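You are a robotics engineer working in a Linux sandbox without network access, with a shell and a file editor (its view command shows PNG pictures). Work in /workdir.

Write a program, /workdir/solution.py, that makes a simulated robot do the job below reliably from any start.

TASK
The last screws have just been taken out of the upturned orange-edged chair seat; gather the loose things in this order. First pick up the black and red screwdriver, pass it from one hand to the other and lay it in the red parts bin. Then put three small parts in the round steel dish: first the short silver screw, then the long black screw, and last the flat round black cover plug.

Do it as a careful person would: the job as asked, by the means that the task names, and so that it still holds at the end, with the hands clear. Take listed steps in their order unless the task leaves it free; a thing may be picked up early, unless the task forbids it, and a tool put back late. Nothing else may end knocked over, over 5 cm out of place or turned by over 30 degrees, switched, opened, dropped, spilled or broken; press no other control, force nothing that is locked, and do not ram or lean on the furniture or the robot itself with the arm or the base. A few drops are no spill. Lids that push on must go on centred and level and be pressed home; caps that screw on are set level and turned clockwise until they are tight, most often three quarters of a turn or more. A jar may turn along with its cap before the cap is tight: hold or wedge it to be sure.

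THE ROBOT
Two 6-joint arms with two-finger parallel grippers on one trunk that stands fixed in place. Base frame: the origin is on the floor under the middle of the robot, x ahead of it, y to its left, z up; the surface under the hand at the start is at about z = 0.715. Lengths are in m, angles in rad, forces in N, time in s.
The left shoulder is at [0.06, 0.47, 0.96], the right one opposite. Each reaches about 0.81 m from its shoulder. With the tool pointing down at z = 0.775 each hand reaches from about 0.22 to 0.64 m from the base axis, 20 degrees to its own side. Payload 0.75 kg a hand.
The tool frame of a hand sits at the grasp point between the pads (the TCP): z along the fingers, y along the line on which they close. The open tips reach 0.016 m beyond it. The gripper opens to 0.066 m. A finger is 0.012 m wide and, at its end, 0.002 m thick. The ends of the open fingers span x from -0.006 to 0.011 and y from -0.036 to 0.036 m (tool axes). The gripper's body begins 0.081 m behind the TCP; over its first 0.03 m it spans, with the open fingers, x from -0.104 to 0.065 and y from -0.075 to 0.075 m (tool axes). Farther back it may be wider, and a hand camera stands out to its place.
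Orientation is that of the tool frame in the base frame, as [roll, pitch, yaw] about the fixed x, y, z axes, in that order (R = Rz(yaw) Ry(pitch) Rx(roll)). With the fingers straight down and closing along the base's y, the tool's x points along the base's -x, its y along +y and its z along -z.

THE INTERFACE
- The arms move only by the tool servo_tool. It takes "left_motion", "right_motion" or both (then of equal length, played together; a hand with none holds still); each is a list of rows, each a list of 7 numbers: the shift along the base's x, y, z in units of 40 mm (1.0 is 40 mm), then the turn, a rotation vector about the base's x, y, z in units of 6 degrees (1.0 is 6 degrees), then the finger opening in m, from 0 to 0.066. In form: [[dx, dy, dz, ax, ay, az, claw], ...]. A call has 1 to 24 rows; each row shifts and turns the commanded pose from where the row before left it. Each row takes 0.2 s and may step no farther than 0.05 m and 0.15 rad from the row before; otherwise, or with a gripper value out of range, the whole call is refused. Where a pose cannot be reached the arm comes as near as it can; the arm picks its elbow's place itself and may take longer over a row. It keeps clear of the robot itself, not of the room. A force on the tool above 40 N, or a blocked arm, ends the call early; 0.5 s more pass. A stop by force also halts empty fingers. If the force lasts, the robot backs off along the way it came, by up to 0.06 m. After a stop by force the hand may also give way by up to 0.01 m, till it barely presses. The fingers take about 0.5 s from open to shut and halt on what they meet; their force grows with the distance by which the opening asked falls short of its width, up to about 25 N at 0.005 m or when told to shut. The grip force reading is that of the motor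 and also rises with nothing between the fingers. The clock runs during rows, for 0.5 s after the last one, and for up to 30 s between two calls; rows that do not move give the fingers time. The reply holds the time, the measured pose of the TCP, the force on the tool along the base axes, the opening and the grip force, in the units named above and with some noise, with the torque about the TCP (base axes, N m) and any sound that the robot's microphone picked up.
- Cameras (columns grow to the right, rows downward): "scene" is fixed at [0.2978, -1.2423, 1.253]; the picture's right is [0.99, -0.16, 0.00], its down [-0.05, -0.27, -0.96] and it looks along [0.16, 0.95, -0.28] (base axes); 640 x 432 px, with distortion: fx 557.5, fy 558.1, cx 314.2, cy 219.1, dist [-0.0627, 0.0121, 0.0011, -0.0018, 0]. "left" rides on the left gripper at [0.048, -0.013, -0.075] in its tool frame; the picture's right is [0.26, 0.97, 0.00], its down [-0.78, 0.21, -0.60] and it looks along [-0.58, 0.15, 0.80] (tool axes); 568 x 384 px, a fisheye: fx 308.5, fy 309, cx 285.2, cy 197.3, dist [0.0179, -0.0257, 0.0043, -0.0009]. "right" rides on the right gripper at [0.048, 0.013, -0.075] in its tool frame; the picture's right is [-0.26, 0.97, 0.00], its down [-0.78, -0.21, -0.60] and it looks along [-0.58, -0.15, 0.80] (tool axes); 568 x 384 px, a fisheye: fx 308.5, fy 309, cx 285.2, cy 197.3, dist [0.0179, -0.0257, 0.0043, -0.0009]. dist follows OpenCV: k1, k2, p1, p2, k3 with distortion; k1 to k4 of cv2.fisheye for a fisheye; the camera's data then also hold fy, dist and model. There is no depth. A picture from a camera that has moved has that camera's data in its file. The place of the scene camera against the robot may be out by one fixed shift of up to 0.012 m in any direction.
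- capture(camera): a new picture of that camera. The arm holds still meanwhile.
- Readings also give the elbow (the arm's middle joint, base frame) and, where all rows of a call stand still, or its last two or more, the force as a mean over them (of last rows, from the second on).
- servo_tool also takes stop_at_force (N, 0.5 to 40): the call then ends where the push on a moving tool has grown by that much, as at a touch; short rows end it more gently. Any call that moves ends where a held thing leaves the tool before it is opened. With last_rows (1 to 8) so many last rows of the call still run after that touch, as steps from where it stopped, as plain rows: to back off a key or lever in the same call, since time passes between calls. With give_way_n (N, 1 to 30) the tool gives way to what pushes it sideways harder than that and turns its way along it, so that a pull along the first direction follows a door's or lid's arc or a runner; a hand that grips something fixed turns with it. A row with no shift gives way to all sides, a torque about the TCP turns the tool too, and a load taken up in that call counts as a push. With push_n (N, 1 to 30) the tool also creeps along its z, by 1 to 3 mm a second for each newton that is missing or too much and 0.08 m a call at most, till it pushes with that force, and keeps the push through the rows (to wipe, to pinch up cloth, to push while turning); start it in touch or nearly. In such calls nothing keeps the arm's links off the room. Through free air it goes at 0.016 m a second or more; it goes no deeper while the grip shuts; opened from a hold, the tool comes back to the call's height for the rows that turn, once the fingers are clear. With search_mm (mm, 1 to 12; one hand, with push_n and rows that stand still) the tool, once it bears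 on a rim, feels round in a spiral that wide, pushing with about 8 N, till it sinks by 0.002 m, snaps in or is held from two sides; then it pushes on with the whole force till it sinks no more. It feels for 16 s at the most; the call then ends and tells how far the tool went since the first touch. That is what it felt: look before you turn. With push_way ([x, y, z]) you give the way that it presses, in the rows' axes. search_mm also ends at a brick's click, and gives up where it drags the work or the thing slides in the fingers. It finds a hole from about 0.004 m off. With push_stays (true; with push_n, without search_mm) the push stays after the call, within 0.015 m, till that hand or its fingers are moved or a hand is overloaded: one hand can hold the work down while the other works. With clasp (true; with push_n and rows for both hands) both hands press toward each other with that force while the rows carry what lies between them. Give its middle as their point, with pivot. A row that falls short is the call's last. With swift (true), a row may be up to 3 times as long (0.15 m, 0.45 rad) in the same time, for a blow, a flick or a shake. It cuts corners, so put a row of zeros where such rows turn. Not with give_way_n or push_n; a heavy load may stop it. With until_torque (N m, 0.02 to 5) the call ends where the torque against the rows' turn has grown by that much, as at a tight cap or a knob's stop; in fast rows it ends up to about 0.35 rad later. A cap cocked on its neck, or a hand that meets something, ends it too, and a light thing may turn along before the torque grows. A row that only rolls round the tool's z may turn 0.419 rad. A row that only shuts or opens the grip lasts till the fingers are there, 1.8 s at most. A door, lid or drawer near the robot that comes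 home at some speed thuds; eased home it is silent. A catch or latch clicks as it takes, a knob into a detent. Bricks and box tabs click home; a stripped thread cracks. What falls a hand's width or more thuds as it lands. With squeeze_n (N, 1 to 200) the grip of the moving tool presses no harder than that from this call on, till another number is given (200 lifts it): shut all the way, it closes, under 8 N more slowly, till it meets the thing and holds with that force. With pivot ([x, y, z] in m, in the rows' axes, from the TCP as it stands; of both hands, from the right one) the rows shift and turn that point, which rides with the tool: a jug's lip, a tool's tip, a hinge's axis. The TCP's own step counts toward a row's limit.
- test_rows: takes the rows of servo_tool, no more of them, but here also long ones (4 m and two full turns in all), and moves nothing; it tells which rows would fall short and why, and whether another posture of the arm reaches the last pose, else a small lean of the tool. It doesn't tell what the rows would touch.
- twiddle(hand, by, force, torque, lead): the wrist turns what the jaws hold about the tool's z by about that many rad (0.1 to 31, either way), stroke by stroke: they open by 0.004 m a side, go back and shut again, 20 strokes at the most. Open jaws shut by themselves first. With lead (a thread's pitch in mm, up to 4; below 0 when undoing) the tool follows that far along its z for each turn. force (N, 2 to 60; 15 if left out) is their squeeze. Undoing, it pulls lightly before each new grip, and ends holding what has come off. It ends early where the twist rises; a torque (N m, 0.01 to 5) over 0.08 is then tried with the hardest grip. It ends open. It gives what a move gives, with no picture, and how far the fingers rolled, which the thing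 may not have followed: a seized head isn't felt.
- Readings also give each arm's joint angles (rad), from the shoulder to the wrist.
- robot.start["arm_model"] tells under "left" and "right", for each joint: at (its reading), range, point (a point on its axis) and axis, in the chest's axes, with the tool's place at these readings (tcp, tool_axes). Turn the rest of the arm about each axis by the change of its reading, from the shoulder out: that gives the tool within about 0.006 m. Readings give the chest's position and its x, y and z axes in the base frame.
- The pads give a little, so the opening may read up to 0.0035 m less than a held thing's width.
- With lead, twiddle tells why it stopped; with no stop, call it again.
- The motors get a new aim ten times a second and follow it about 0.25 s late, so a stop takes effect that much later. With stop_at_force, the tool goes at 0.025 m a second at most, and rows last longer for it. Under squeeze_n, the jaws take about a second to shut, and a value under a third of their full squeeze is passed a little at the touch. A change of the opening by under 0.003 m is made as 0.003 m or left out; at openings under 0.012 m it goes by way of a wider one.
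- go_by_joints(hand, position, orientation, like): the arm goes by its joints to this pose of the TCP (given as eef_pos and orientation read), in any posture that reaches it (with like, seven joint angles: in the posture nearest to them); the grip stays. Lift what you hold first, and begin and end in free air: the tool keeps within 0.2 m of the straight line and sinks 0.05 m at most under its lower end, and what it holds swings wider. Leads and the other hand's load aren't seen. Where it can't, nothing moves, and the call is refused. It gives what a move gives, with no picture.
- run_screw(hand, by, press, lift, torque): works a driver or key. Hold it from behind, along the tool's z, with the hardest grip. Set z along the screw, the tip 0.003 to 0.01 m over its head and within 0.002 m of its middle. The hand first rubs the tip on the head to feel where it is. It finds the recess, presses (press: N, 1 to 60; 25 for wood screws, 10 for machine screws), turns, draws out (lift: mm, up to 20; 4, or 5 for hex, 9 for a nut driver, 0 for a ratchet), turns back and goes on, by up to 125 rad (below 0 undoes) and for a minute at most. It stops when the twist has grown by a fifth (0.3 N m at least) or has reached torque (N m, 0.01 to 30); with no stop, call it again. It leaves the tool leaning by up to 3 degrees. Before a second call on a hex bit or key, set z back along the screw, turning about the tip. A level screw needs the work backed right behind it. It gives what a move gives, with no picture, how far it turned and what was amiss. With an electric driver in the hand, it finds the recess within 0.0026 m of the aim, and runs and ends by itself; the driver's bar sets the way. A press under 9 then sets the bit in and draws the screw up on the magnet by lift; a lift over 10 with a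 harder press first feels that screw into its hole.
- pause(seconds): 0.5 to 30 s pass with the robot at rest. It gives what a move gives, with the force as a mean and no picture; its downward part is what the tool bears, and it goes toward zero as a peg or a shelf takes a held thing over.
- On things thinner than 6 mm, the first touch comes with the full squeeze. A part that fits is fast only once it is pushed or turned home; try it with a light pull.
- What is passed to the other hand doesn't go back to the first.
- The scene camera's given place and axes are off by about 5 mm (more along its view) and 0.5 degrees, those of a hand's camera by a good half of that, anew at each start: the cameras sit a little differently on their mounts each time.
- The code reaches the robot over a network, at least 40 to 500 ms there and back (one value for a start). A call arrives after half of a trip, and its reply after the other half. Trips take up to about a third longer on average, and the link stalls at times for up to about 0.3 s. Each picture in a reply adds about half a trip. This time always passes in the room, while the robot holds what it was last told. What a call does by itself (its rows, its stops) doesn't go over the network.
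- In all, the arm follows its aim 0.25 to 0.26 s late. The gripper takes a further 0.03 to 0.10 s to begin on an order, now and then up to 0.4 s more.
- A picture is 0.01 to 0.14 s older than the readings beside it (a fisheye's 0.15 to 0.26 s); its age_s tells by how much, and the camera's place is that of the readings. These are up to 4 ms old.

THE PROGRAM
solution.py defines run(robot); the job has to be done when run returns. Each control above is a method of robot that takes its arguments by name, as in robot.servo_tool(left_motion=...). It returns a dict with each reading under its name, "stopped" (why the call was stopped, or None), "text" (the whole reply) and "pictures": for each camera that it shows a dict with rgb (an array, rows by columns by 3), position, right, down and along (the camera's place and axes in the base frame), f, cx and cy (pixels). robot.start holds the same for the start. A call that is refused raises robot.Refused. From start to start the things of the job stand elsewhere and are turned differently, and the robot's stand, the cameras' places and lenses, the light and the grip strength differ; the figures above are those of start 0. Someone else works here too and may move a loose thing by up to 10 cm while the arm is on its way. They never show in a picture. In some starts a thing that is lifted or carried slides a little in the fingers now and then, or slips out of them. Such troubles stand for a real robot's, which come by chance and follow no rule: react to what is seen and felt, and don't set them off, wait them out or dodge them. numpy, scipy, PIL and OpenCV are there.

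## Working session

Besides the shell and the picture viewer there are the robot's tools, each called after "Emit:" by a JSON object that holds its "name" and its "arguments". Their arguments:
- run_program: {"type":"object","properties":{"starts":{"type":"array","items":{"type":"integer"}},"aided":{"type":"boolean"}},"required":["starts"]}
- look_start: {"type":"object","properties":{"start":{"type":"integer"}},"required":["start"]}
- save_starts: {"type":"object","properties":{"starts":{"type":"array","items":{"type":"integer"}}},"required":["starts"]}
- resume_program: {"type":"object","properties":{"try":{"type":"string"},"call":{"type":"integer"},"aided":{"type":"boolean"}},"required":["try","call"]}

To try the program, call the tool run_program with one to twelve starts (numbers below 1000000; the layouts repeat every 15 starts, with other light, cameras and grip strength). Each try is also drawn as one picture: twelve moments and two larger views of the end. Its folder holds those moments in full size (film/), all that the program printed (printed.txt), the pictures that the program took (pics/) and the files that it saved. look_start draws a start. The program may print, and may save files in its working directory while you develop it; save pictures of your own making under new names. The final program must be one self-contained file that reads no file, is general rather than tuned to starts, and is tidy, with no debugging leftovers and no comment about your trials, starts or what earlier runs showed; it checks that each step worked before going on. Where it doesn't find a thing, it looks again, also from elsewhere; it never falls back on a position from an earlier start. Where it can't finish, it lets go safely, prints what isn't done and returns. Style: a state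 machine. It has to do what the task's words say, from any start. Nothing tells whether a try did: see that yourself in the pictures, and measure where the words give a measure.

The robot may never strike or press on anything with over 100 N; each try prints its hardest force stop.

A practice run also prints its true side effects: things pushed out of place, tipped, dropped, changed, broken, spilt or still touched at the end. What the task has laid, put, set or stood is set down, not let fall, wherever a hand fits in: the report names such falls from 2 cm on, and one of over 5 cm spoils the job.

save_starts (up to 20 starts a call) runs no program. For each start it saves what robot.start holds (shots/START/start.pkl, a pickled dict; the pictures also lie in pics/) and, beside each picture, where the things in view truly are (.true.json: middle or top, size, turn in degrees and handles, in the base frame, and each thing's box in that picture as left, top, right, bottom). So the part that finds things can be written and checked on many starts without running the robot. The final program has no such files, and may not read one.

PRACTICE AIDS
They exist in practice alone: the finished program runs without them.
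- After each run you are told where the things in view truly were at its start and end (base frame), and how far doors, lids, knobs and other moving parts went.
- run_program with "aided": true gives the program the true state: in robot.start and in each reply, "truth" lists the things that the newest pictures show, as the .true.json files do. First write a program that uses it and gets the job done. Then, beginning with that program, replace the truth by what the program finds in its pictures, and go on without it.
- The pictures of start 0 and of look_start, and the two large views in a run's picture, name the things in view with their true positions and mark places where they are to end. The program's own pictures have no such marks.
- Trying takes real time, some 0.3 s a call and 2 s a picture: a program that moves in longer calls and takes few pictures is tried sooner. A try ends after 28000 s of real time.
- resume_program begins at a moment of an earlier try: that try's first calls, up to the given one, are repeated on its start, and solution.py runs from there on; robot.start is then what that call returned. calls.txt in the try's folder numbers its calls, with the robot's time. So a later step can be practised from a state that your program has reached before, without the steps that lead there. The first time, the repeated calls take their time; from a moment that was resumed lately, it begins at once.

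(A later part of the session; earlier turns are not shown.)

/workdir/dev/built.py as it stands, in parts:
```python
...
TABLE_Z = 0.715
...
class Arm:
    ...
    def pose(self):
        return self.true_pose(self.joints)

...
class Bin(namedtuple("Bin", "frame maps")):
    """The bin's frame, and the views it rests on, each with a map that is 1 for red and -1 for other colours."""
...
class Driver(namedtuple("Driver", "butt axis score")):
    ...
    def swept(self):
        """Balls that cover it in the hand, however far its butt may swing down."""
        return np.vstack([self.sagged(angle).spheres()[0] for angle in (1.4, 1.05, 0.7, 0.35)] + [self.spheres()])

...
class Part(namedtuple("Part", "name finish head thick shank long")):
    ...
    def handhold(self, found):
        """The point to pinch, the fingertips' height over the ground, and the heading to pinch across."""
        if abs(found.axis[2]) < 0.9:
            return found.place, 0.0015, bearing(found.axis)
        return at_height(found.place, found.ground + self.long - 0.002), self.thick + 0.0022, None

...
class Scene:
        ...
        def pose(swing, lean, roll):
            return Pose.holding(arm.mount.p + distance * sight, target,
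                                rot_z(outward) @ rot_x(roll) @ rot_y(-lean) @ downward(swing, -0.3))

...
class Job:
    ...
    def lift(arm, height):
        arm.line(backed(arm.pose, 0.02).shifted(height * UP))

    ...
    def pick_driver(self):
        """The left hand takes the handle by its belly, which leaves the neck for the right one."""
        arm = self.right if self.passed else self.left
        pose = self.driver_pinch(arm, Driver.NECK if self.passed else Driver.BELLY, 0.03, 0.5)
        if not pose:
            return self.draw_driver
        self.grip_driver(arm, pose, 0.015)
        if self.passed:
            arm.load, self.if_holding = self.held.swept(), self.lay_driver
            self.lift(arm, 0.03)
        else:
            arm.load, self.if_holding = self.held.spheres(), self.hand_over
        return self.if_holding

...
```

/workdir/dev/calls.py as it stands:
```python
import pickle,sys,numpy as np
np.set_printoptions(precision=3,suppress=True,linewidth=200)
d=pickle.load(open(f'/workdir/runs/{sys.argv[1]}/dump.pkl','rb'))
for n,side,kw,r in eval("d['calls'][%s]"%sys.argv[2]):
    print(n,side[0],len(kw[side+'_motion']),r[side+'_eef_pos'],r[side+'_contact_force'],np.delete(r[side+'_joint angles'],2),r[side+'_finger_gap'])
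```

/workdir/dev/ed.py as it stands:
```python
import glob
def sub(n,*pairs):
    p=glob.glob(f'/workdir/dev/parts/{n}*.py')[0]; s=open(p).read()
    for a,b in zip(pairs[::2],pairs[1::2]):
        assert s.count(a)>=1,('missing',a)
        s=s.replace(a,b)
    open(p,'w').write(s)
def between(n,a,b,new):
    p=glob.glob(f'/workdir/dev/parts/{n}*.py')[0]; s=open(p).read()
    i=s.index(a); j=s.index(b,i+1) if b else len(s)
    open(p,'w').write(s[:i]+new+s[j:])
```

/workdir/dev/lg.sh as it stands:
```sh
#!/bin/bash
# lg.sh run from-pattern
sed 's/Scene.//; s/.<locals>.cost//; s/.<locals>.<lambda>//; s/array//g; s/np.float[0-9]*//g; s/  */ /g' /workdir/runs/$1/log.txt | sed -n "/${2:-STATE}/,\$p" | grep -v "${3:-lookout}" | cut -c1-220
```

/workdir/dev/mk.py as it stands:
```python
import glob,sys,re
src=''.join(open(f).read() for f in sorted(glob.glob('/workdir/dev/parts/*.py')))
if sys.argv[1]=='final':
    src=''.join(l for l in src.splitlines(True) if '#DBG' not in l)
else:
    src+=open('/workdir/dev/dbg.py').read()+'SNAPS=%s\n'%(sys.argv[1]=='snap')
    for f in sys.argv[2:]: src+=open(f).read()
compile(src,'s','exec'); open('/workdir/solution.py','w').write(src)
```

View /workdir/dev/m.png

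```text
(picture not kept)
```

```bash
cd /workdir/dev && export OMP_NUM_THREADS=1 && python calls.py 031_start67 : | awk '$1>=135 && $1<=155'; grep '!!' /workdir/runs/031_start67/log.txt | cut -c200-500; ./lg.sh 031_start66 "STATE find_part" | grep -B12 -A16 'no proper'; grep -h "approach +" /workdir/runs/031*/log.txt | wc -l;  grep "!!" /workdir/runs/031*/log.txt | cut -c15-150
```

```text
135 r 12 [0.2566, -0.0392, 0.808] [1.5, 2.0, 4.4] [1.136 0.642 1.478 0.017 1.068 0.428] 0.0381
137 r 7 [0.2554, -0.0401, 0.7651] [0.1, 2.5, 5.4] [1.134 0.728 1.485 0.028 0.99  0.426] 0.0381
138 r 7 [0.2557, -0.041, 0.7454] [0.5, 0.8, 4.5] [1.133 0.768 1.487 0.028 0.948 0.426] 0.0381
139 r 6 [0.255, -0.042, 0.7345] [1.5, 2.0, 4.6] [1.134 0.784 1.503 0.03  0.906 0.422] 0.0381
140 r 10 [0.2545, -0.0414, 0.7356] [-1.1, -1.6, -0.2] [1.134 0.78  1.504 0.033 0.906 0.422] 0.0151
142 r 7 [0.254, -0.042, 0.7358] [-5.0, -9.9, 1.1] [1.134 0.78  1.503 0.033 0.913 0.421] 0.0347
143 r 8 [0.2555, -0.0401, 0.7859] [-0.8, -0.9, -8.6] [1.133 0.682 1.489 0.031 1.025 0.421] 0.0347
144 r 14 [0.2684, -0.0147, 0.8845] [-2.9, -6.7, 1.0] [1.131 0.49  1.473 0.031 1.03  0.419] 0.0347
145 r 11 [0.252, -0.0185, 0.8987] [-8.0, -21.0, -2.2] [ 1.215  0.764  0.962 -0.113  1.705  0.049] 0.0656
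147 r 7 [0.2944, -0.0386, 0.8323] [-0.9, -0.2, 3.8] [ 1.014  0.876  0.991  0.145  1.613 -0.215] 0.0656
149 r 12 [0.2573, -0.0366, 0.8072] [2.6, 3.3, 4.3] [1.133 0.663 1.443 0.03  1.101 0.445] 0.0377
151 r 7 [0.2527, -0.0422, 0.765] [0.2, 3.7, 5.7] [1.133 0.724 1.492 0.042 0.993 0.433] 0.0377
152 r 7 [0.2534, -0.0425, 0.7448] [-4.6, -13.1, 4.9] [1.133 0.773 1.482 0.038 0.965 0.443] 0.0377
153 r 6 [0.2536, -0.0422, 0.7357] [-5.8, -13.1, 6.3] [1.133 0.792 1.478 0.038 0.948 0.443] 0.0377
154 r 10 [0.2541, -0.0409, 0.7355] [-2.4, -3.6, 5.2] [1.133 0.794 1.475 0.038 0.946 0.443] 0.0148
155 r 6 [0.2551, -0.0406, 0.7643] [2.8, 5.1, -7.6] [1.133 0.737 1.471 0.031 1.009 0.45 ] 0.0148
rn about the tool's z of: [2.618, -3.491]", 'stops so far: 1, the hardest at 40 N', 'stopped in row 4 (right hand): the force on the tool passed its limit at 40 N (the readings are from after the stop); the commanded pose is now the measured one'] [-1.1, -1.6, -0.2]
[159 441] contents 199 428 228
[159 441] STATE find_part
[161 444] sight [(([ 0.3125, -0.1054, 0.7162]), ([0., 0., 1.]), (0.96))]
[163 447] sight [(([ 0.3116, -0.1056, 0.7162]), ([0., 0., 1.]), (0.91))]
[163 447] joined [ 0.312 -0.1055 0.7162] [0. 0. 1.] 0.919354007757044
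[163 447] STATE pick_part
[163 447] cheapest pinch 0.0 [ 0.021 -0.004] 252
[165 451] shift [0.5884 0.5738 0. ] 1
[166 454] approach 0.03 [0.8 0.3 4.7]
[167 456] approach 0.01 [ 0.1 -0.1 -1. ]
[168 458] approach 0.0 [-0.2 0.5 0.8]
[169 461] gap right 0.0
[171 466] TROUBLE the right fingers shut to 0 mm, which is no proper hold
[171 466] STATE recover
[172 467] STATE find_part
[174 470] sight [(([ 0.383 , -0.0548, 0.7162]), ([0., 0., 1.]), (0.98))]
[176 473] sight [(([ 0.3816, -0.0549, 0.7162]), ([0., 0., 1.]), (0.95))]
[176 473] joined [ 0.3823 -0.0548 0.7162] [0. 0. 1.] 0.9352556743152667
[176 473] STATE pick_part
[176 473] cheapest pinch 0.0 [0.011 0.003] 280
[178 476] shift [ 0.0054 -0.0055 0. ] 1
[179 479] approach 0.03 [0.3 0.2 3.9]
[180 481] approach 0.01 [-1.3 -1. -0.2]
[181 483] approach 0.0 [-1.6 0.1 0.1]
[182 486] gap right 0.0148
[183 488] STATE lay_part
[183 488] cheapest dish_pose 0.0 [ 0.022 -2.854 0.031 -0.012] 1288
[185 492] dish [Dish(place=([ 0.4656, -0.1672, 0.717 ]), score=0.9700682433271226)]
[188 498] release err [-0.4261 0.1485 0.2128]
31
031_start61/log.txt:[58 211] !! stopped in row 10 (right hand): the held thing left the tool; the commanded pose is now the measured one
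031_start61/log.txt:[66 233] !! None ["right joints allow a turn about the tool's z of: [3.142, -2.793]", 'heard: thud'] [27.7, 4.2, 0.6
031_start64/log.txt:[35 124] !! stopped in row 4 (left hand): the held thing left the tool; the commanded pose is now the measured one [
031_start67/log.txt:[140 406] !! stopped in row 4 (right hand): the force on the tool passed its limit at 40 N (the readings are from af
```

```bash
cd /workdir/runs && for d in 02[5-9]_* 03*_*; do echo -n "$(echo $d | sed 's/_start/-/'):"; tac $d/log.txt | sed -n '/contents/,$p' | sed 1d | sed '/contents/q' | tac | grep "gap " | awk '{printf " %s",$NF}'; echo -n " | "; done; echo; grep -h "approach 0.0 " 031*/log.txt | sed 's/.*\[//; s/\]//' | awk '{s+=$3; q+=$3*$3; n++} END {print s/n, sqrt(q/n)}'
```

```text
025-27: 0.0147 | 026-27: | 027-45: 0.0148 | 027-46: 0.0202 0.0146 | 027-47: 0.0148 | 027-48: 0.0146 | 027-49: | 027-50: 0.0206 0.0147 | 027-51: 0.0148 | 027-52: 0.0151 | 027-53: 0.0146 | 027-54: 0.0148 | 027-55: 0.0148 | 027-56: 0.0146 | 028-49: 0.0147 | 028-51: 0.0148 | 029-47: 0.0205 | 029-48: 0.0126 0.0126 | 029-54: 0.0241 0.0296 0.0246 0.0125 0.0023 | 030-48: 0.0241 0.0311 0.0241 0.0123 0.0123 0.0123 0.0042 | 030-52: 0.0123 0.0115 | 030-54: 0.0128 0.0125 | 030-55: 0.0125 0.0125 0.0125 0.0125 | 031-57: 0.0144 0.0147 | 031-58: 0.0145 | 031-59: 0.0143 | 031-60: 0.0146 | 031-61: 0.0143 | 031-62: 0.0152 | 031-63: 0.0145 | 031-64: 0.0146 | 031-65: 0.0147 | 031-66: 0.0 0.0148 | 031-67: 0.0148 | 031-68: 0.015 | 
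-0.0769231 1.12398tac: failed to open '026_start27/log.txt' for reading: No such file or directory
```

```bash
cd /workdir/dev && export OMP_NUM_THREADS=1 && python - <<'E'
from ed import *
sub('40','self.thick + 0.0022, None','self.thick + 0.0028, None')
sub('60','''            arm.load, self.if_holding = self.held.swept(), self.lay_driver
            self.lift(arm, 0.03)''','''            arm.load, self.if_holding = self.held.swept(), self.lay_driver
            self.lift(arm, TABLE_Z + Bin.HEIGHT + 0.02 - pose.p[2])''')
E
python mk.py log
```

```text
(no output)
```

Emit:
{"name": "run_program", "arguments": {"starts": [69,70,71,72,73,74,75,76,77,78,79,91]}}

```text
start 69: the program ran to its end; ended at 436 s after 149 calls; force stops 0; side effects: none; picture: runs/032_start69/film.png
truly, at the start (base frame, m): cross-head screwdriver middle [0.616, 0.071, 0.808], turned -172.0 degrees; parts bin middle [0.603, -0.369, 0.777], turned 163.0 degrees; short screw middle [0.45, 0.003, 0.802], turned -90.0 degrees; parts dish middle [0.4, -0.338, 0.727], turned -59.0 degrees; long screw middle [0.469, -0.117, 0.8], turned -90.0 degrees; cover plug middle [0.284, -0.248, 0.719], turned 72.0 degrees; front left wheel pair middle [0.4, 0.918, 0.964], turned to 0.0 degrees (shut 0.0, open 360.0); castor middle [0.423, 0.933, 0.965], turned -70.0 degrees; front right castor hole middle [0.637, 0.903, 0.981], turned to 0.0 degrees (shut 0.0, open 360.0); washer middle [0.35, -0.447, 0.716], turned -90.0 degrees
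truly, at the end (base frame, m): cross-head screwdriver middle [0.608, -0.359, 0.76], turned 76.0 degrees; parts bin middle [0.603, -0.369, 0.778], turned 163.0 degrees; short screw middle [0.417, -0.335, 0.724], turned -60.0 degrees; parts dish middle [0.399, -0.335, 0.727], turned -59.0 degrees; long screw middle [0.387, -0.333, 0.724], turned -62.0 degrees; cover plug middle [0.397, -0.361, 0.723], turned 109.0 degrees; washer middle [0.35, -0.447, 0.716], turned -90.0 degrees; seat plate middle [0.645, -0.635, 0.746], turned -90.0 degrees; back left armrest hole middle [0.572, 0.175, 0.787], slid to -0.0002 (shut 0.0, open 0.0)
truly, parts that move: front left wheel pair turns from 0 (shut) to 360 (open) degrees: 0 at the start, 0 to 0 on the way, 0 at the end; front right castor hole turns from 0 (shut) to 360 (open) degrees: 0 at the start, 0 to 0 on the way, 0 at the end; front left plate hole slides from 0 (shut) to 0 (open) mm: -0 at the start, -0.2 to -0 on the way, -0.2 at the end; front left armrest hole slides from 0 (shut) to 0 (open) mm: -0 at the start, -0.2 to -0 on the way, -0.2 at the end; front right plate hole slides from 0 (shut) to 0 (open) mm: -0 at the start, -0.2 to -0 on the way, -0.2 at the end; front right armrest hole slides from 0 (shut) to 0 (open) mm: -0 at the start, -0.2 to -0 on the way, -0.2 at the end; tilt tension knob turns from 0 (shut) to 720 (open) degrees: 0 at the start, 0 to 0 on the way, 0 at the end; back left armrest hole slides from 0 (shut) to 0 (open) mm: -0 at the start, -0.2 to -0 on the way, -0.2 at the end
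hand_over: the right camera does not see the screwdriver in the left hand
All put away.

start 70: the program ran to its end; ended at 467 s after 179 calls; force stops 0; side effects: none; picture: runs/032_start70/film.png
truly, at the start (base frame, m): cross-head screwdriver middle [0.566, 0.304, 0.808], turned -172.0 degrees; parts bin middle [0.677, -0.263, 0.777], turned 30.0 degrees; short screw middle [0.4, 0.236, 0.802], turned -90.0 degrees; parts dish middle [0.378, -0.121, 0.727], turned -84.0 degrees; long screw middle [0.419, 0.116, 0.8], turned -90.0 degrees; cover plug middle [0.222, -0.02, 0.719], turned -83.0 degrees; front left wheel pair middle [0.35, 0.918, 0.964], turned to 0.0 degrees (shut 0.0, open 360.0); castor middle [0.373, 0.933, 0.965], turned -70.0 degrees; washer middle [0.3, -0.214, 0.716], turned -90.0 degrees; front right castor hole middle [0.587, 0.903, 0.981], turned to 0.0 degrees (shut 0.0, open 360.0); castor middle [0.293, 1.025, 0.965], turned -120.0 degrees; front right wheel pair middle [0.266, 1.032, 0.964], turned to 0.0 degrees (shut 0.0, open 360.0); front right armrest hole middle [0.358, 0.14, 0.787], slid to -0.0 (shut 0.0, open 0.0); front left armrest hole middle [0.358, 0.352, 0.787], slid to -0.0 (shut 0.0, open 0.0)
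truly, at the end (base frame, m): cross-head screwdriver middle [0.691, -0.214, 0.813], turned 28.0 degrees; parts bin middle [0.672, -0.266, 0.778], turned 31.0 degrees; short screw middle [0.394, -0.125, 0.724], turned -60.0 degrees; parts dish middle [0.378, -0.121, 0.727], turned -84.0 degrees; long screw middle [0.364, -0.118, 0.724], turned -34.0 degrees; cover plug middle [0.39, -0.098, 0.723], turned -34.0 degrees; washer middle [0.3, -0.214, 0.716], turned -90.0 degrees; seat plate middle [0.595, -0.635, 0.746], turned -90.0 degrees; chair seat middle [0.584, 0.246, 0.763], turned -90.0 degrees; tilt tension knob middle [0.647, -0.635, 0.764], turned to 0.0 degrees (shut 0.0, open 720.0)
truly, parts that move: front left wheel pair turns from 0 (shut) to 360 (open) degrees: 0 at the start, 0 to 0 on the way, 0 at the end; front right castor hole turns from 0 (shut) to 360 (open) degrees: 0 at the start, 0 to 0 on the way, 0 at the end; front right wheel pair turns from 0 (shut) to 360 (open) degrees: 0 at the start, 0 to 0 on the way, 0 at the end; front right armrest hole slides from 0 (shut) to 0 (open) mm: -0 at the start, -0.2 to -0 on the way, -0.2 at the end; front left armrest hole slides from 0 (shut) to 0 (open) mm: -0 at the start, -0.2 to -0 on the way, -0.2 at the end; tilt tension knob turns from 0 (shut) to 720 (open) degrees: 0 at the start, 0 to 0 on the way, 0 at the end; front left plate hole slides from 0 (shut) to 0 (open) mm: -0 at the start, -0.1 to -0 on the way, -0.1 at the end; front right plate hole slides from 0 (shut) to 0 (open) mm: -0 at the start, -0.1 to -0 on the way, -0.1 at the end
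All put away.

start 71: the program ran to its end; ended at 416 s after 150 calls; force stops 0; side effects: none; picture: runs/032_start71/film.png
truly, at the start (base frame, m): cross-head screwdriver middle [0.573, 0.268, 0.808], turned -172.0 degrees; parts bin middle [0.556, -0.228, 0.777], turned -173.0 degrees; short screw middle [0.407, 0.2, 0.802], turned -90.0 degrees; parts dish middle [0.366, -0.168, 0.727], turned -83.0 degrees; long screw middle [0.426, 0.08, 0.8], turned -90.0 degrees; cover plug middle [0.259, -0.151, 0.719], turned 38.0 degrees; washer middle [0.307, -0.25, 0.716], turned -90.0 degrees
truly, at the end (base frame, m): cross-head screwdriver middle [0.576, -0.212, 0.76], turned 108.0 degrees; parts bin middle [0.556, -0.228, 0.778], turned -173.0 degrees; short screw middle [0.351, -0.185, 0.724], turned -130.0 degrees; parts dish middle [0.369, -0.17, 0.727], turned -83.0 degrees; long screw middle [0.361, -0.15, 0.724], turned -22.0 degrees; cover plug middle [0.392, -0.162, 0.723], turned 42.0 degrees; washer middle [0.307, -0.25, 0.716], turned -90.0 degrees; seat plate middle [0.645, -0.635, 0.746], turned -90.0 degrees; chair seat middle [0.591, 0.21, 0.763], turned -90.0 degrees
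truly, parts that move: front left plate hole slides from 0 (shut) to 0 (open) mm: -0 at the start, -0.1 to -0 on the way, -0.1 at the end; front right plate hole slides from 0 (shut) to 0 (open) mm: -0 at the start, -0.1 to -0 on the way, -0.1 at the end; front left armrest hole slides from 0 (shut) to 0 (open) mm: -0 at the start, -0.1 to -0 on the way, -0.1 at the end; back right armrest hole slides from 0 (shut) to 0 (open) mm: -0 at the start, -0.1 to -0 on the way, -0.1 at the end; front right armrest hole slides from 0 (shut) to 0 (open) mm: -0 at the start, -0.1 to -0 on the way, -0.1 at the end; back left armrest hole slides from 0 (shut) to 0 (open) mm: -0 at the start, -0.1 to -0 on the way, -0.1 at the end; tilt tension knob turns from 0 (shut) to 720 (open) degrees: 0 at the start, 0 to 0 on the way, 0 at the end; back right plate hole slides from 0 (shut) to 0 (open) mm: -0 at the start, -0.1 to -0 on the way, -0.1 at the end
All put away.

start 72: the program ran to its end; ended at 473 s after 169 calls; force stops 0; side effects: none; picture: runs/032_start72/film.png
truly, at the start (base frame, m): cross-head screwdriver middle [0.534, 0.268, 0.808], turned -172.0 degrees; parts bin middle [0.602, -0.271, 0.777], turned -171.0 degrees; short screw middle [0.368, 0.2, 0.802], turned -90.0 degrees; parts dish middle [0.39, -0.213, 0.727], turned -55.0 degrees; long screw middle [0.387, 0.08, 0.8], turned -90.0 degrees; cover plug middle [0.229, 0.05, 0.719], turned 177.0 degrees; front right armrest hole middle [0.326, 0.104, 0.787], slid to -0.0 (shut 0.0, open 0.0); washer middle [0.268, -0.25, 0.716], turned -90.0 degrees; chair seat middle [0.552, 0.21, 0.763], turned -90.0 degrees
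truly, at the end (base frame, m): cross-head screwdriver middle [0.627, -0.301, 0.792], turned -80.0 degrees; parts bin middle [0.603, -0.267, 0.777], turned -171.0 degrees; short screw middle [0.381, -0.194, 0.727], turned -118.0 degrees; parts dish middle [0.39, -0.213, 0.727], turned -55.0 degrees; long screw middle [0.404, -0.237, 0.724], turned -109.0 degrees; cover plug middle [0.418, -0.213, 0.723], turned 105.0 degrees; washer middle [0.268, -0.25, 0.716], turned -90.0 degrees; seat plate middle [0.595, -0.635, 0.746], turned -90.0 degrees; tilt tension knob middle [0.647, -0.635, 0.764], turned to 0.0 degrees (shut 0.0, open 720.0); chair seat middle [0.552, 0.21, 0.763], turned -90.0 degrees
truly, parts that move: front right armrest hole slides from 0 (shut) to 0 (open) mm: -0 at the start, -0.1 to -0 on the way, -0.1 at the end; tilt tension knob turns from 0 (shut) to 720 (open) degrees: 0 at the start, 0 to 0 on the way, 0 at the end; front left plate hole slides from 0 (shut) to 0 (open) mm: -0 at the start, -0.1 to -0 on the way, -0.1 at the end; front right plate hole slides from 0 (shut) to 0 (open) mm: -0 at the start, -0.1 to -0 on the way, -0.1 at the end; back right armrest hole slides from 0 (shut) to 0 (open) mm: -0 at the start, -0.1 to -0 on the way, -0.1 at the end; front left armrest hole slides from 0 (shut) to 0 (open) mm: -0 at the start, -0.1 to -0 on the way, -0.1 at the end; back left armrest hole slides from 0 (shut) to 0 (open) mm: -0 at the start, -0.1 to -0 on the way, -0.1 at the end; back right plate hole slides from 0 (shut) to 0 (open) mm: -0 at the start, -0.1 to -0 on the way, -0.1 at the end
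All put away.

start 73: the program ran to its end; ended at 1036 s after 418 calls; force stops 0; side effects: none; picture: runs/032_start73/film.png
truly, at the start (base frame, m): cross-head screwdriver middle [0.557, 0.268, 0.808], turned -172.0 degrees; parts bin middle [0.639, -0.237, 0.777], turned 138.0 degrees; short screw middle [0.391, 0.2, 0.802], turned -90.0 degrees; parts dish middle [0.32, -0.159, 0.727], turned 67.0 degrees; long screw middle [0.41, 0.08, 0.8], turned -90.0 degrees; cover plug middle [0.268, 0.033, 0.719], turned -167.0 degrees; front left wheel pair middle [0.4, 0.918, 0.964], turned to 0.0 degrees (shut 0.0, open 360.0); castor middle [0.423, 0.933, 0.965], turned -70.0 degrees; washer middle [0.291, -0.25, 0.716], turned -90.0 degrees; castor middle [0.343, 1.025, 0.965], turned -120.0 degrees; front right wheel pair middle [0.316, 1.032, 0.964], turned to 0.0 degrees (shut 0.0, open 360.0); front right castor hole middle [0.637, 0.903, 0.981], turned to 0.0 degrees (shut 0.0, open 360.0)
truly, at the end (base frame, m): cross-head screwdriver middle [0.631, -0.274, 0.791], turned -125.0 degrees; parts bin middle [0.639, -0.237, 0.778], turned 139.0 degrees; short screw middle [0.267, -0.016, 0.72], turned -26.0 degrees; parts dish middle [0.32, -0.159, 0.727], turned 67.0 degrees; long screw middle [0.41, 0.08, 0.8], turned -90.0 degrees; cover plug middle [0.268, 0.033, 0.719], turned -167.0 degrees; back left armrest hole middle [0.513, 0.372, 0.787], slid to -0.0001 (shut 0.0, open 0.0); washer middle [0.291, -0.25, 0.716], turned -90.0 degrees; chair seat middle [0.575, 0.21, 0.763], turned -90.0 degrees; seat plate middle [0.645, -0.635, 0.746], turned -90.0 degrees
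truly, parts that move: front left wheel pair turns from 0 (shut) to 360 (open) degrees: 0 at the start, 0 to 0 on the way, 0 at the end; front right wheel pair turns from 0 (shut) to 360 (open) degrees: 0 at the start, 0 to 0 on the way, 0 at the end; front right castor hole turns from 0 (shut) to 360 (open) degrees: 0 at the start, 0 to 0 on the way, 0 at the end; front left plate hole slides from 0 (shut) to 0 (open) mm: -0 at the start, -0.1 to -0 on the way, -0.1 at the end; front right plate hole slides from 0 (shut) to 0 (open) mm: -0 at the start, -0.1 to -0 on the way, -0.1 at the end; front left armrest hole slides from 0 (shut) to 0 (open) mm: -0 at the start, -0.1 to -0 on the way, -0.1 at the end; back right armrest hole slides from 0 (shut) to 0 (open) mm: -0 at the start, -0.1 to -0 on the way, -0.1 at the end; front right armrest hole slides from 0 (shut) to 0 (open) mm: -0 at the start, -0.1 to -0 on the way, -0.1 at the end
survey: the seat is not in sight
survey: the seat is not in sight
survey: the seat is not in sight
find_part: the short silver screw is not in sight
find_part: the short silver screw is not in sight
find_part: the short silver screw is not in sight
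find_part: the short silver screw is not in sight
Not put away: short silver screw, long black screw, cover plug

start 74: the program ran to its end; ended at 383 s after 139 calls; force stops 0; side effects: none; picture: runs/032_start74/film.png
truly, at the start (base frame, m): cross-head screwdriver middle [0.616, 0.143, 0.808], turned -172.0 degrees; parts bin middle [0.606, -0.389, 0.777], turned 57.0 degrees; short screw middle [0.45, 0.075, 0.802], turned -90.0 degrees; parts dish middle [0.383, -0.253, 0.727], turned -93.0 degrees; long screw middle [0.469, -0.045, 0.8], turned -90.0 degrees; cover plug middle [0.299, -0.134, 0.719], turned -163.0 degrees; front left wheel pair middle [0.4, 0.868, 0.964], turned to 0.0 degrees (shut 0.0, open 360.0); castor middle [0.423, 0.883, 0.965], turned -70.0 degrees; washer middle [0.35, -0.375, 0.716], turned -90.0 degrees; castor middle [0.343, 0.975, 0.965], turned -120.0 degrees; front right wheel pair middle [0.316, 0.982, 0.964], turned to 0.0 degrees (shut 0.0, open 360.0)
truly, at the end (base frame, m): cross-head screwdriver middle [0.617, -0.41, 0.761], turned -20.0 degrees; parts bin middle [0.606, -0.389, 0.778], turned 57.0 degrees; short screw middle [0.371, -0.266, 0.724], turned -105.0 degrees; parts dish middle [0.383, -0.253, 0.727], turned -93.0 degrees; long screw middle [0.408, -0.261, 0.724], turned -60.0 degrees; cover plug middle [0.384, -0.234, 0.723], turned 176.0 degrees; washer middle [0.35, -0.375, 0.716], turned -90.0 degrees; back left armrest hole middle [0.572, 0.247, 0.787], slid to -0.0002 (shut 0.0, open 0.0)
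truly, parts that move: front left wheel pair turns from 0 (shut) to 360 (open) degrees: 0 at the start, 0 to 0 on the way, 0 at the end; front right wheel pair turns from 0 (shut) to 360 (open) degrees: 0 at the start, 0 to 0 on the way, 0 at the end; front left armrest hole slides from 0 (shut) to 0 (open) mm: -0 at the start, -0 to -0 on the way, -0 at the end; front left plate hole slides from 0 (shut) to 0 (open) mm: -0 at the start, -0.2 to -0 on the way, -0.2 at the end; front right plate hole slides from 0 (shut) to 0 (open) mm: -0 at the start, -0.2 to -0 on the way, -0.2 at the end; back right armrest hole slides from 0 (shut) to 0 (open) mm: -0 at the start, -0.2 to -0 on the way, -0.2 at the end; front right armrest hole slides from 0 (shut) to 0 (open) mm: -0 at the start, -0.2 to -0 on the way, -0.2 at the end; back left armrest hole slides from 0 (shut) to 0 (open) mm: -0 at the start, -0.2 to -0 on the way, -0.2 at the end
All put away.

start 75: the program ran to its end; ended at 461 s after 150 calls; force stops 0; side effects: none; picture: runs/032_start75/film.png
truly, at the start (base frame, m): cross-head screwdriver middle [0.61, 0.218, 0.808], turned -172.0 degrees; parts bin middle [0.678, -0.238, 0.777], turned -153.0 degrees; short screw middle [0.444, 0.15, 0.802], turned -90.0 degrees; parts dish middle [0.358, -0.21, 0.727], turned 178.0 degrees; long screw middle [0.463, 0.03, 0.8], turned -90.0 degrees; cover plug middle [0.323, -0.032, 0.719], turned -94.0 degrees; front left wheel pair middle [0.45, 0.868, 0.964], turned to 0.0 degrees (shut 0.0, open 360.0); castor middle [0.473, 0.883, 0.965], turned -70.0 degrees; front right wheel pair middle [0.366, 0.982, 0.964], turned to 0.0 degrees (shut 0.0, open 360.0); castor middle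 [0.393, 0.975, 0.965], turned -120.0 degrees; front right castor hole middle [0.687, 0.853, 0.981], turned to 0.0 degrees (shut 0.0, open 360.0); washer middle [0.344, -0.3, 0.716], turned -90.0 degrees
truly, at the end (base frame, m): cross-head screwdriver middle [0.695, -0.192, 0.808], turned 25.0 degrees; parts bin middle [0.679, -0.238, 0.778], turned -153.0 degrees; short screw middle [0.366, -0.229, 0.724], turned -117.0 degrees; parts dish middle [0.358, -0.21, 0.727], turned 178.0 degrees; long screw middle [0.392, -0.206, 0.724], turned -107.0 degrees; cover plug middle [0.345, -0.196, 0.723], turned -112.0 degrees; washer middle [0.344, -0.3, 0.716], turned -90.0 degrees; front left wheel pair middle [0.45, 0.868, 0.964], turned to 0.0 degrees (shut 0.0, open 360.0); castor middle [0.473, 0.883, 0.965], turned -70.0 degrees
truly, parts that move: front left wheel pair turns from 0 (shut) to 360 (open) degrees: 0 at the start, 0 to 0 on the way, 0 at the end; front right wheel pair turns from 0 (shut) to 360 (open) degrees: 0 at the start, 0 to 0 on the way, 0 at the end; front right castor hole turns from 0 (shut) to 360 (open) degrees: 0 at the start, 0 to 0 on the way, 0 at the end; front left armrest hole slides from 0 (shut) to 0 (open) mm: -0 at the start, -0.1 to -0 on the way, -0.1 at the end; front right plate hole slides from 0 (shut) to 0 (open) mm: -0 at the start, -0.1 to -0 on the way, -0.1 at the end; front right armrest hole slides from 0 (shut) to 0 (open) mm: -0 at the start, -0.1 to -0 on the way, -0.1 at the end; back right armrest hole slides from 0 (shut) to 0 (open) mm: -0 at the start, -0.1 to -0 on the way, -0.1 at the end; front left plate hole slides from 0 (shut) to 0 (open) mm: -0 at the start, -0.1 to -0 on the way, -0.1 at the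 end
All put away.

start 76: the program ran to its end; ended at 425 s after 156 calls; force stops 0; side effects: none; picture: runs/032_start76/film.png
truly, at the start (base frame, m): cross-head screwdriver middle [0.616, 0.259, 0.808], turned -172.0 degrees; parts bin middle [0.767, -0.244, 0.777], turned 22.0 degrees; short screw middle [0.45, 0.191, 0.802], turned -90.0 degrees; parts dish middle [0.299, -0.155, 0.727], turned 31.0 degrees; long screw middle [0.469, 0.071, 0.8], turned -90.0 degrees; cover plug middle [0.25, 0.011, 0.719], turned 92.0 degrees; front left wheel pair middle [0.4, 1.018, 0.964], turned to 0.0 degrees (shut 0.0, open 360.0); castor middle [0.423, 1.033, 0.965], turned -70.0 degrees; washer middle [0.35, -0.259, 0.716], turned -90.0 degrees; front right castor hole middle [0.637, 1.003, 0.981], turned to 0.0 degrees (shut 0.0, open 360.0); castor middle [0.343, 1.125, 0.965], turned -120.0 degrees; front right wheel pair middle [0.316, 1.132, 0.964], turned to 0.0 degrees (shut 0.0, open 360.0)
truly, at the end (base frame, m): cross-head screwdriver middle [0.797, -0.198, 0.814], turned 18.0 degrees; parts bin middle [0.768, -0.244, 0.778], turned 22.0 degrees; short screw middle [0.316, -0.169, 0.724], turned 155.0 degrees; parts dish middle [0.298, -0.157, 0.727], turned 31.0 degrees; long screw middle [0.292, -0.134, 0.724], turned -27.0 degrees; cover plug middle [0.286, -0.173, 0.723], turned 138.0 degrees; washer middle [0.35, -0.259, 0.716], turned -90.0 degrees; seat plate middle [0.645, -0.535, 0.746], turned -90.0 degrees; tilt tension knob middle [0.697, -0.535, 0.764], turned to 0.0 degrees (shut 0.0, open 720.0); height lever middle [0.6, -0.716, 0.746], turned to -0.0 degrees (shut 0.0, open 6.0)
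truly, parts that move: front left wheel pair turns from 0 (shut) to 360 (open) degrees: 0 at the start, 0 to 0 on the way, 0 at the end; front right castor hole turns from 0 (shut) to 360 (open) degrees: 0 at the start, 0 to 0 on the way, 0 at the end; front right wheel pair turns from 0 (shut) to 360 (open) degrees: 0 at the start, 0 to 0 on the way, 0 at the end; tilt tension knob turns from 0 (shut) to 720 (open) degrees: 0 at the start, 0 to 0 on the way, 0 at the end; front right plate hole slides from 0 (shut) to 0 (open) mm: -0 at the start, -0 to -0 on the way, -0 at the end; front left armrest hole slides from 0 (shut) to 0 (open) mm: -0 at the start, -0.1 to -0 on the way, -0.1 at the end; front right armrest hole slides from 0 (shut) to 0 (open) mm: -0 at the start, -0.1 to -0 on the way, -0.1 at the end; front left plate hole slides from 0 (shut) to 0 (open) mm: -0 at the start, -0.1 to -0 on the way, -0.1 at the end
All put away.

start 77: the program ran to its end; ended at 398 s after 130 calls; force stops 0; side effects: none; picture: runs/032_start77/film.png
truly, at the start (base frame, m): cross-head screwdriver middle [0.566, 0.181, 0.808], turned -172.0 degrees; parts bin middle [0.643, -0.264, 0.777], turned -68.0 degrees; short screw middle [0.4, 0.113, 0.802], turned -90.0 degrees; parts dish middle [0.343, -0.197, 0.727], turned 89.0 degrees; long screw middle [0.419, -0.007, 0.8], turned -90.0 degrees; cover plug middle [0.264, -0.029, 0.719], turned -162.0 degrees; front left wheel pair middle [0.35, 0.868, 0.964], turned to 0.0 degrees (shut 0.0, open 360.0); castor middle [0.373, 0.883, 0.965], turned -70.0 degrees; front right castor hole middle [0.587, 0.853, 0.981], turned to 0.0 degrees (shut 0.0, open 360.0); front right wheel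 pair middle [0.266, 0.982, 0.964], turned to 0.0 degrees (shut 0.0, open 360.0); washer middle [0.3, -0.337, 0.716], turned -90.0 degrees; front castor hole middle [0.4, 1.11, 0.981], turned to 0.0 degrees (shut 0.0, open 360.0)
truly, at the end (base frame, m): cross-head screwdriver middle [0.633, -0.282, 0.761], turned -155.0 degrees; parts bin middle [0.643, -0.264, 0.778], turned -68.0 degrees; short screw middle [0.338, -0.225, 0.724], turned 167.0 degrees; parts dish middle [0.342, -0.198, 0.727], turned 89.0 degrees; long screw middle [0.35, -0.175, 0.724], turned -46.0 degrees; cover plug middle [0.323, -0.196, 0.723], turned -160.0 degrees; washer middle [0.3, -0.337, 0.716], turned -90.0 degrees; back left armrest hole middle [0.522, 0.285, 0.787], slid to -0.0002 (shut 0.0, open 0.0); front left wheel pair middle [0.35, 0.868, 0.964], turned to 0.0 degrees (shut 0.0, open 360.0); castor middle [0.373, 0.883, 0.965], turned -70.0 degrees; seat plate middle [0.595, -0.685, 0.746], turned -90.0 degrees; tilt tension knob middle [0.647, -0.685, 0.764], turned to 0.0 degrees (shut 0.0, open 720.0)
truly, parts that move: front left wheel pair turns from 0 (shut) to 360 (open) degrees: 0 at the start, 0 to 0 on the way, 0 at the end; front right castor hole turns from 0 (shut) to 360 (open) degrees: 0 at the start, 0 to 0 on the way, 0 at the end; front right wheel pair turns from 0 (shut) to 360 (open) degrees: 0 at the start, 0 to 0 on the way, 0 at the end; front castor hole turns from 0 (shut) to 360 (open) degrees: 0 at the start, 0 to 0 on the way, 0 at the end; front left plate hole slides from 0 (shut) to 0 (open) mm: -0 at the start, -0.2 to -0 on the way, -0.2 at the end; front left armrest hole slides from 0 (shut) to 0 (open) mm: -0 at the start, -0 to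 -0 on the way, -0 at the end; front right plate hole slides from 0 (shut) to 0 (open) mm: -0 at the start, -0.2 to -0 on the way, -0.2 at the end; back right armrest hole slides from 0 (shut) to 0 (open) mm: -0 at the start, -0.1 to -0 on the way, -0.1 at the end
All put away.

start 78: the program ran to its end; ended at 459 s after 162 calls; force stops 0; side effects: none; picture: runs/032_start78/film.png
truly, at the start (base frame, m): cross-head screwdriver middle [0.616, 0.212, 0.808], turned -172.0 degrees; parts bin middle [0.679, -0.298, 0.777], turned 31.0 degrees; short screw middle [0.45, 0.144, 0.802], turned -90.0 degrees; parts dish middle [0.423, -0.173, 0.727], turned 117.0 degrees; long screw middle [0.469, 0.024, 0.8], turned -90.0 degrees; cover plug middle [0.338, -0.055, 0.719], turned -173.0 degrees; front left wheel pair middle [0.4, 0.918, 0.964], turned to 0.0 degrees (shut 0.0, open 360.0); castor middle [0.423, 0.933, 0.965], turned -70.0 degrees; washer middle [0.35, -0.306, 0.716], turned -90.0 degrees; front right castor hole middle [0.637, 0.903, 0.981], turned to 0.0 degrees (shut 0.0, open 360.0); castor middle [0.343, 1.025, 0.965], turned -120.0 degrees; front right wheel pair middle [0.316, 1.032, 0.964], turned to 0.0 degrees (shut 0.0, open 360.0); front right armrest hole middle [0.408, 0.048, 0.787], slid to -0.0 (shut 0.0, open 0.0)
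truly, at the end (base frame, m): cross-head screwdriver middle [0.704, -0.268, 0.809], turned 31.0 degrees; parts bin middle [0.679, -0.298, 0.778], turned 31.0 degrees; short screw middle [0.432, -0.162, 0.724], turned -76.0 degrees; parts dish middle [0.421, -0.174, 0.727], turned 117.0 degrees; long screw middle [0.433, -0.199, 0.724], turned -104.0 degrees; cover plug middle [0.404, -0.163, 0.723], turned 171.0 degrees; washer middle [0.35, -0.306, 0.716], turned -90.0 degrees; seat plate middle [0.645, -0.635, 0.746], turned -90.0 degrees
truly, parts that move: front left wheel pair turns from 0 (shut) to 360 (open) degrees: 0 at the start, 0 to 0 on the way, 0 at the end; front right castor hole turns from 0 (shut) to 360 (open) degrees: 0 at the start, 0 to 0 on the way, 0 at the end; front right wheel pair turns from 0 (shut) to 360 (open) degrees: 0 at the start, 0 to 0 on the way, 0 at the end; front right armrest hole slides from 0 (shut) to 0 (open) mm: -0 at the start, -0.2 to -0 on the way, -0.2 at the end; front left armrest hole slides from 0 (shut) to 0 (open) mm: -0 at the start, -0.2 to -0 on the way, -0.2 at the end; front right plate hole slides from 0 (shut) to 0 (open) mm: -0 at the start, -0.2 to -0 on the way, -0.2 at the end; back right armrest hole slides from 0 (shut) to 0 (open) mm: -0 at the start, -0.2 to -0 on the way, -0.2 at the end; front left plate hole slides from 0 (shut) to 0 (open) mm: -0 at the start, -0.2 to -0 on the way, -0.2 at the end
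All put away.

start 79: the program ran to its end; ended at 360 s after 129 calls; force stops 0; side effects: none; picture: runs/032_start79/film.png
truly, at the start (base frame, m): cross-head screwdriver middle [0.566, 0.166, 0.808], turned -172.0 degrees; parts bin middle [0.682, -0.322, 0.777], turned -170.0 degrees; short screw middle [0.4, 0.098, 0.802], turned -90.0 degrees; parts dish middle [0.381, -0.247, 0.727], turned -60.0 degrees; long screw middle [0.419, -0.022, 0.8], turned -90.0 degrees; cover plug middle [0.256, -0.055, 0.719], turned -134.0 degrees; front left wheel pair middle [0.35, 0.868, 0.964], turned to 0.0 degrees (shut 0.0, open 360.0); castor middle [0.373, 0.884, 0.965], turned -70.0 degrees; front right castor hole middle [0.587, 0.853, 0.981], turned to 0.0 degrees (shut 0.0, open 360.0); castor middle [0.293, 0.975, 0.965], turned -120.0 degrees; front right wheel pair middle [0.266, 0.982, 0.964], turned to 0.0 degrees (shut 0.0, open 360.0); washer middle [0.3, -0.352, 0.716], turned -90.0 degrees
truly, at the end (base frame, m): cross-head screwdriver middle [0.717, -0.324, 0.808], turned 9.0 degrees; parts bin middle [0.682, -0.322, 0.778], turned -170.0 degrees; short screw middle [0.354, -0.222, 0.727], turned -68.0 degrees; parts dish middle [0.383, -0.248, 0.727], turned -60.0 degrees; long screw middle [0.392, -0.254, 0.724], turned 129.0 degrees; cover plug middle [0.363, -0.255, 0.723], turned -151.0 degrees; washer middle [0.3, -0.352, 0.716], turned -90.0 degrees; back left armrest hole middle [0.522, 0.27, 0.787], slid to -0.0002 (shut 0.0, open 0.0); front left wheel pair middle [0.35, 0.868, 0.964], turned to 0.0 degrees (shut 0.0, open 360.0); castor middle [0.373, 0.884, 0.965], turned -70.0 degrees; seat plate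 middle [0.595, -0.685, 0.746], turned -90.0 degrees; tilt tension knob middle [0.647, -0.685, 0.764], turned to 0.0 degrees (shut 0.0, open 720.0)
truly, parts that move: front left wheel pair turns from 0 (shut) to 360 (open) degrees: 0 at the start, 0 to 0 on the way, 0 at the end; front right castor hole turns from 0 (shut) to 360 (open) degrees: 0 at the start, 0 to 0 on the way, 0 at the end; front right wheel pair turns from 0 (shut) to 360 (open) degrees: 0 at the start, 0 to 0 on the way, 0 at the end; front left armrest hole slides from 0 (shut) to 0 (open) mm: -0 at the start, -0 to -0 on the way, -0 at the end; front left plate hole slides from 0 (shut) to 0 (open) mm: -0 at the start, -0.2 to -0 on the way, -0.2 at the end; front right plate hole slides from 0 (shut) to 0 (open) mm: -0 at the start, -0.2 to -0 on the way, -0.2 at the end; back right armrest hole slides from 0 (shut) to 0 (open) mm: -0 at the start, -0.2 to -0 on the way, -0.2 at the end; back left armrest hole slides from 0 (shut) to 0 (open) mm: -0 at the start, -0.2 to -0 on the way, -0.2 at the end
All put away.

start 91: the program ran to its end; ended at 410 s after 150 calls; force stops 0; side effects: none; picture: runs/032_start91/film.png
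truly, at the start (base frame, m): cross-head screwdriver middle [0.616, 0.259, 0.808], turned -172.0 degrees; parts bin middle [0.767, -0.244, 0.777], turned 22.0 degrees; short screw middle [0.45, 0.191, 0.802], turned -90.0 degrees; parts dish middle [0.299, -0.155, 0.727], turned 31.0 degrees; long screw middle [0.469, 0.071, 0.8], turned -90.0 degrees; cover plug middle [0.25, 0.011, 0.719], turned 92.0 degrees; front left wheel pair middle [0.4, 1.018, 0.964], turned to 0.0 degrees (shut 0.0, open 360.0); castor middle [0.423, 1.034, 0.965], turned -70.0 degrees; washer middle [0.35, -0.259, 0.716], turned -90.0 degrees; front right castor hole middle [0.637, 1.003, 0.981], turned to 0.0 degrees (shut 0.0, open 360.0); castor middle [0.343, 1.125, 0.965], turned -120.0 degrees; front right wheel pair middle [0.316, 1.132, 0.964], turned to 0.0 degrees (shut 0.0, open 360.0)
truly, at the end (base frame, m): cross-head screwdriver middle [0.79, -0.192, 0.811], turned 25.0 degrees; parts bin middle [0.767, -0.244, 0.778], turned 22.0 degrees; short screw middle [0.308, -0.169, 0.724], turned -148.0 degrees; parts dish middle [0.298, -0.157, 0.727], turned 30.0 degrees; long screw middle [0.319, -0.144, 0.724], turned -20.0 degrees; cover plug middle [0.279, -0.153, 0.723], turned 113.0 degrees; washer middle [0.35, -0.259, 0.716], turned -90.0 degrees; seat plate middle [0.645, -0.535, 0.746], turned -90.0 degrees; tilt tension knob middle [0.697, -0.535, 0.764], turned to 0.0 degrees (shut 0.0, open 720.0); height lever middle [0.6, -0.716, 0.746], turned to -0.0 degrees (shut 0.0, open 6.0)
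truly, parts that move: front left wheel pair turns from 0 (shut) to 360 (open) degrees: 0 at the start, 0 to 0 on the way, 0 at the end; front right castor hole turns from 0 (shut) to 360 (open) degrees: 0 at the start, 0 to 0 on the way, 0 at the end; front right wheel pair turns from 0 (shut) to 360 (open) degrees: 0 at the start, 0 to 0 on the way, 0 at the end; tilt tension knob turns from 0 (shut) to 720 (open) degrees: 0 at the start, 0 to 0 on the way, 0 at the end; front right plate hole slides from 0 (shut) to 0 (open) mm: -0 at the start, -0 to -0 on the way, -0 at the end; front left armrest hole slides from 0 (shut) to 0 (open) mm: -0 at the start, -0.1 to -0 on the way, -0.1 at the end; front right armrest hole slides from 0 (shut) to 0 (open) mm: -0 at the start, -0.1 to -0 on the way, -0.1 at the end; front left plate hole slides from 0 (shut) to 0 (open) mm: -0 at the start, -0.1 to -0 on the way, -0.1 at the end
All put away.
```

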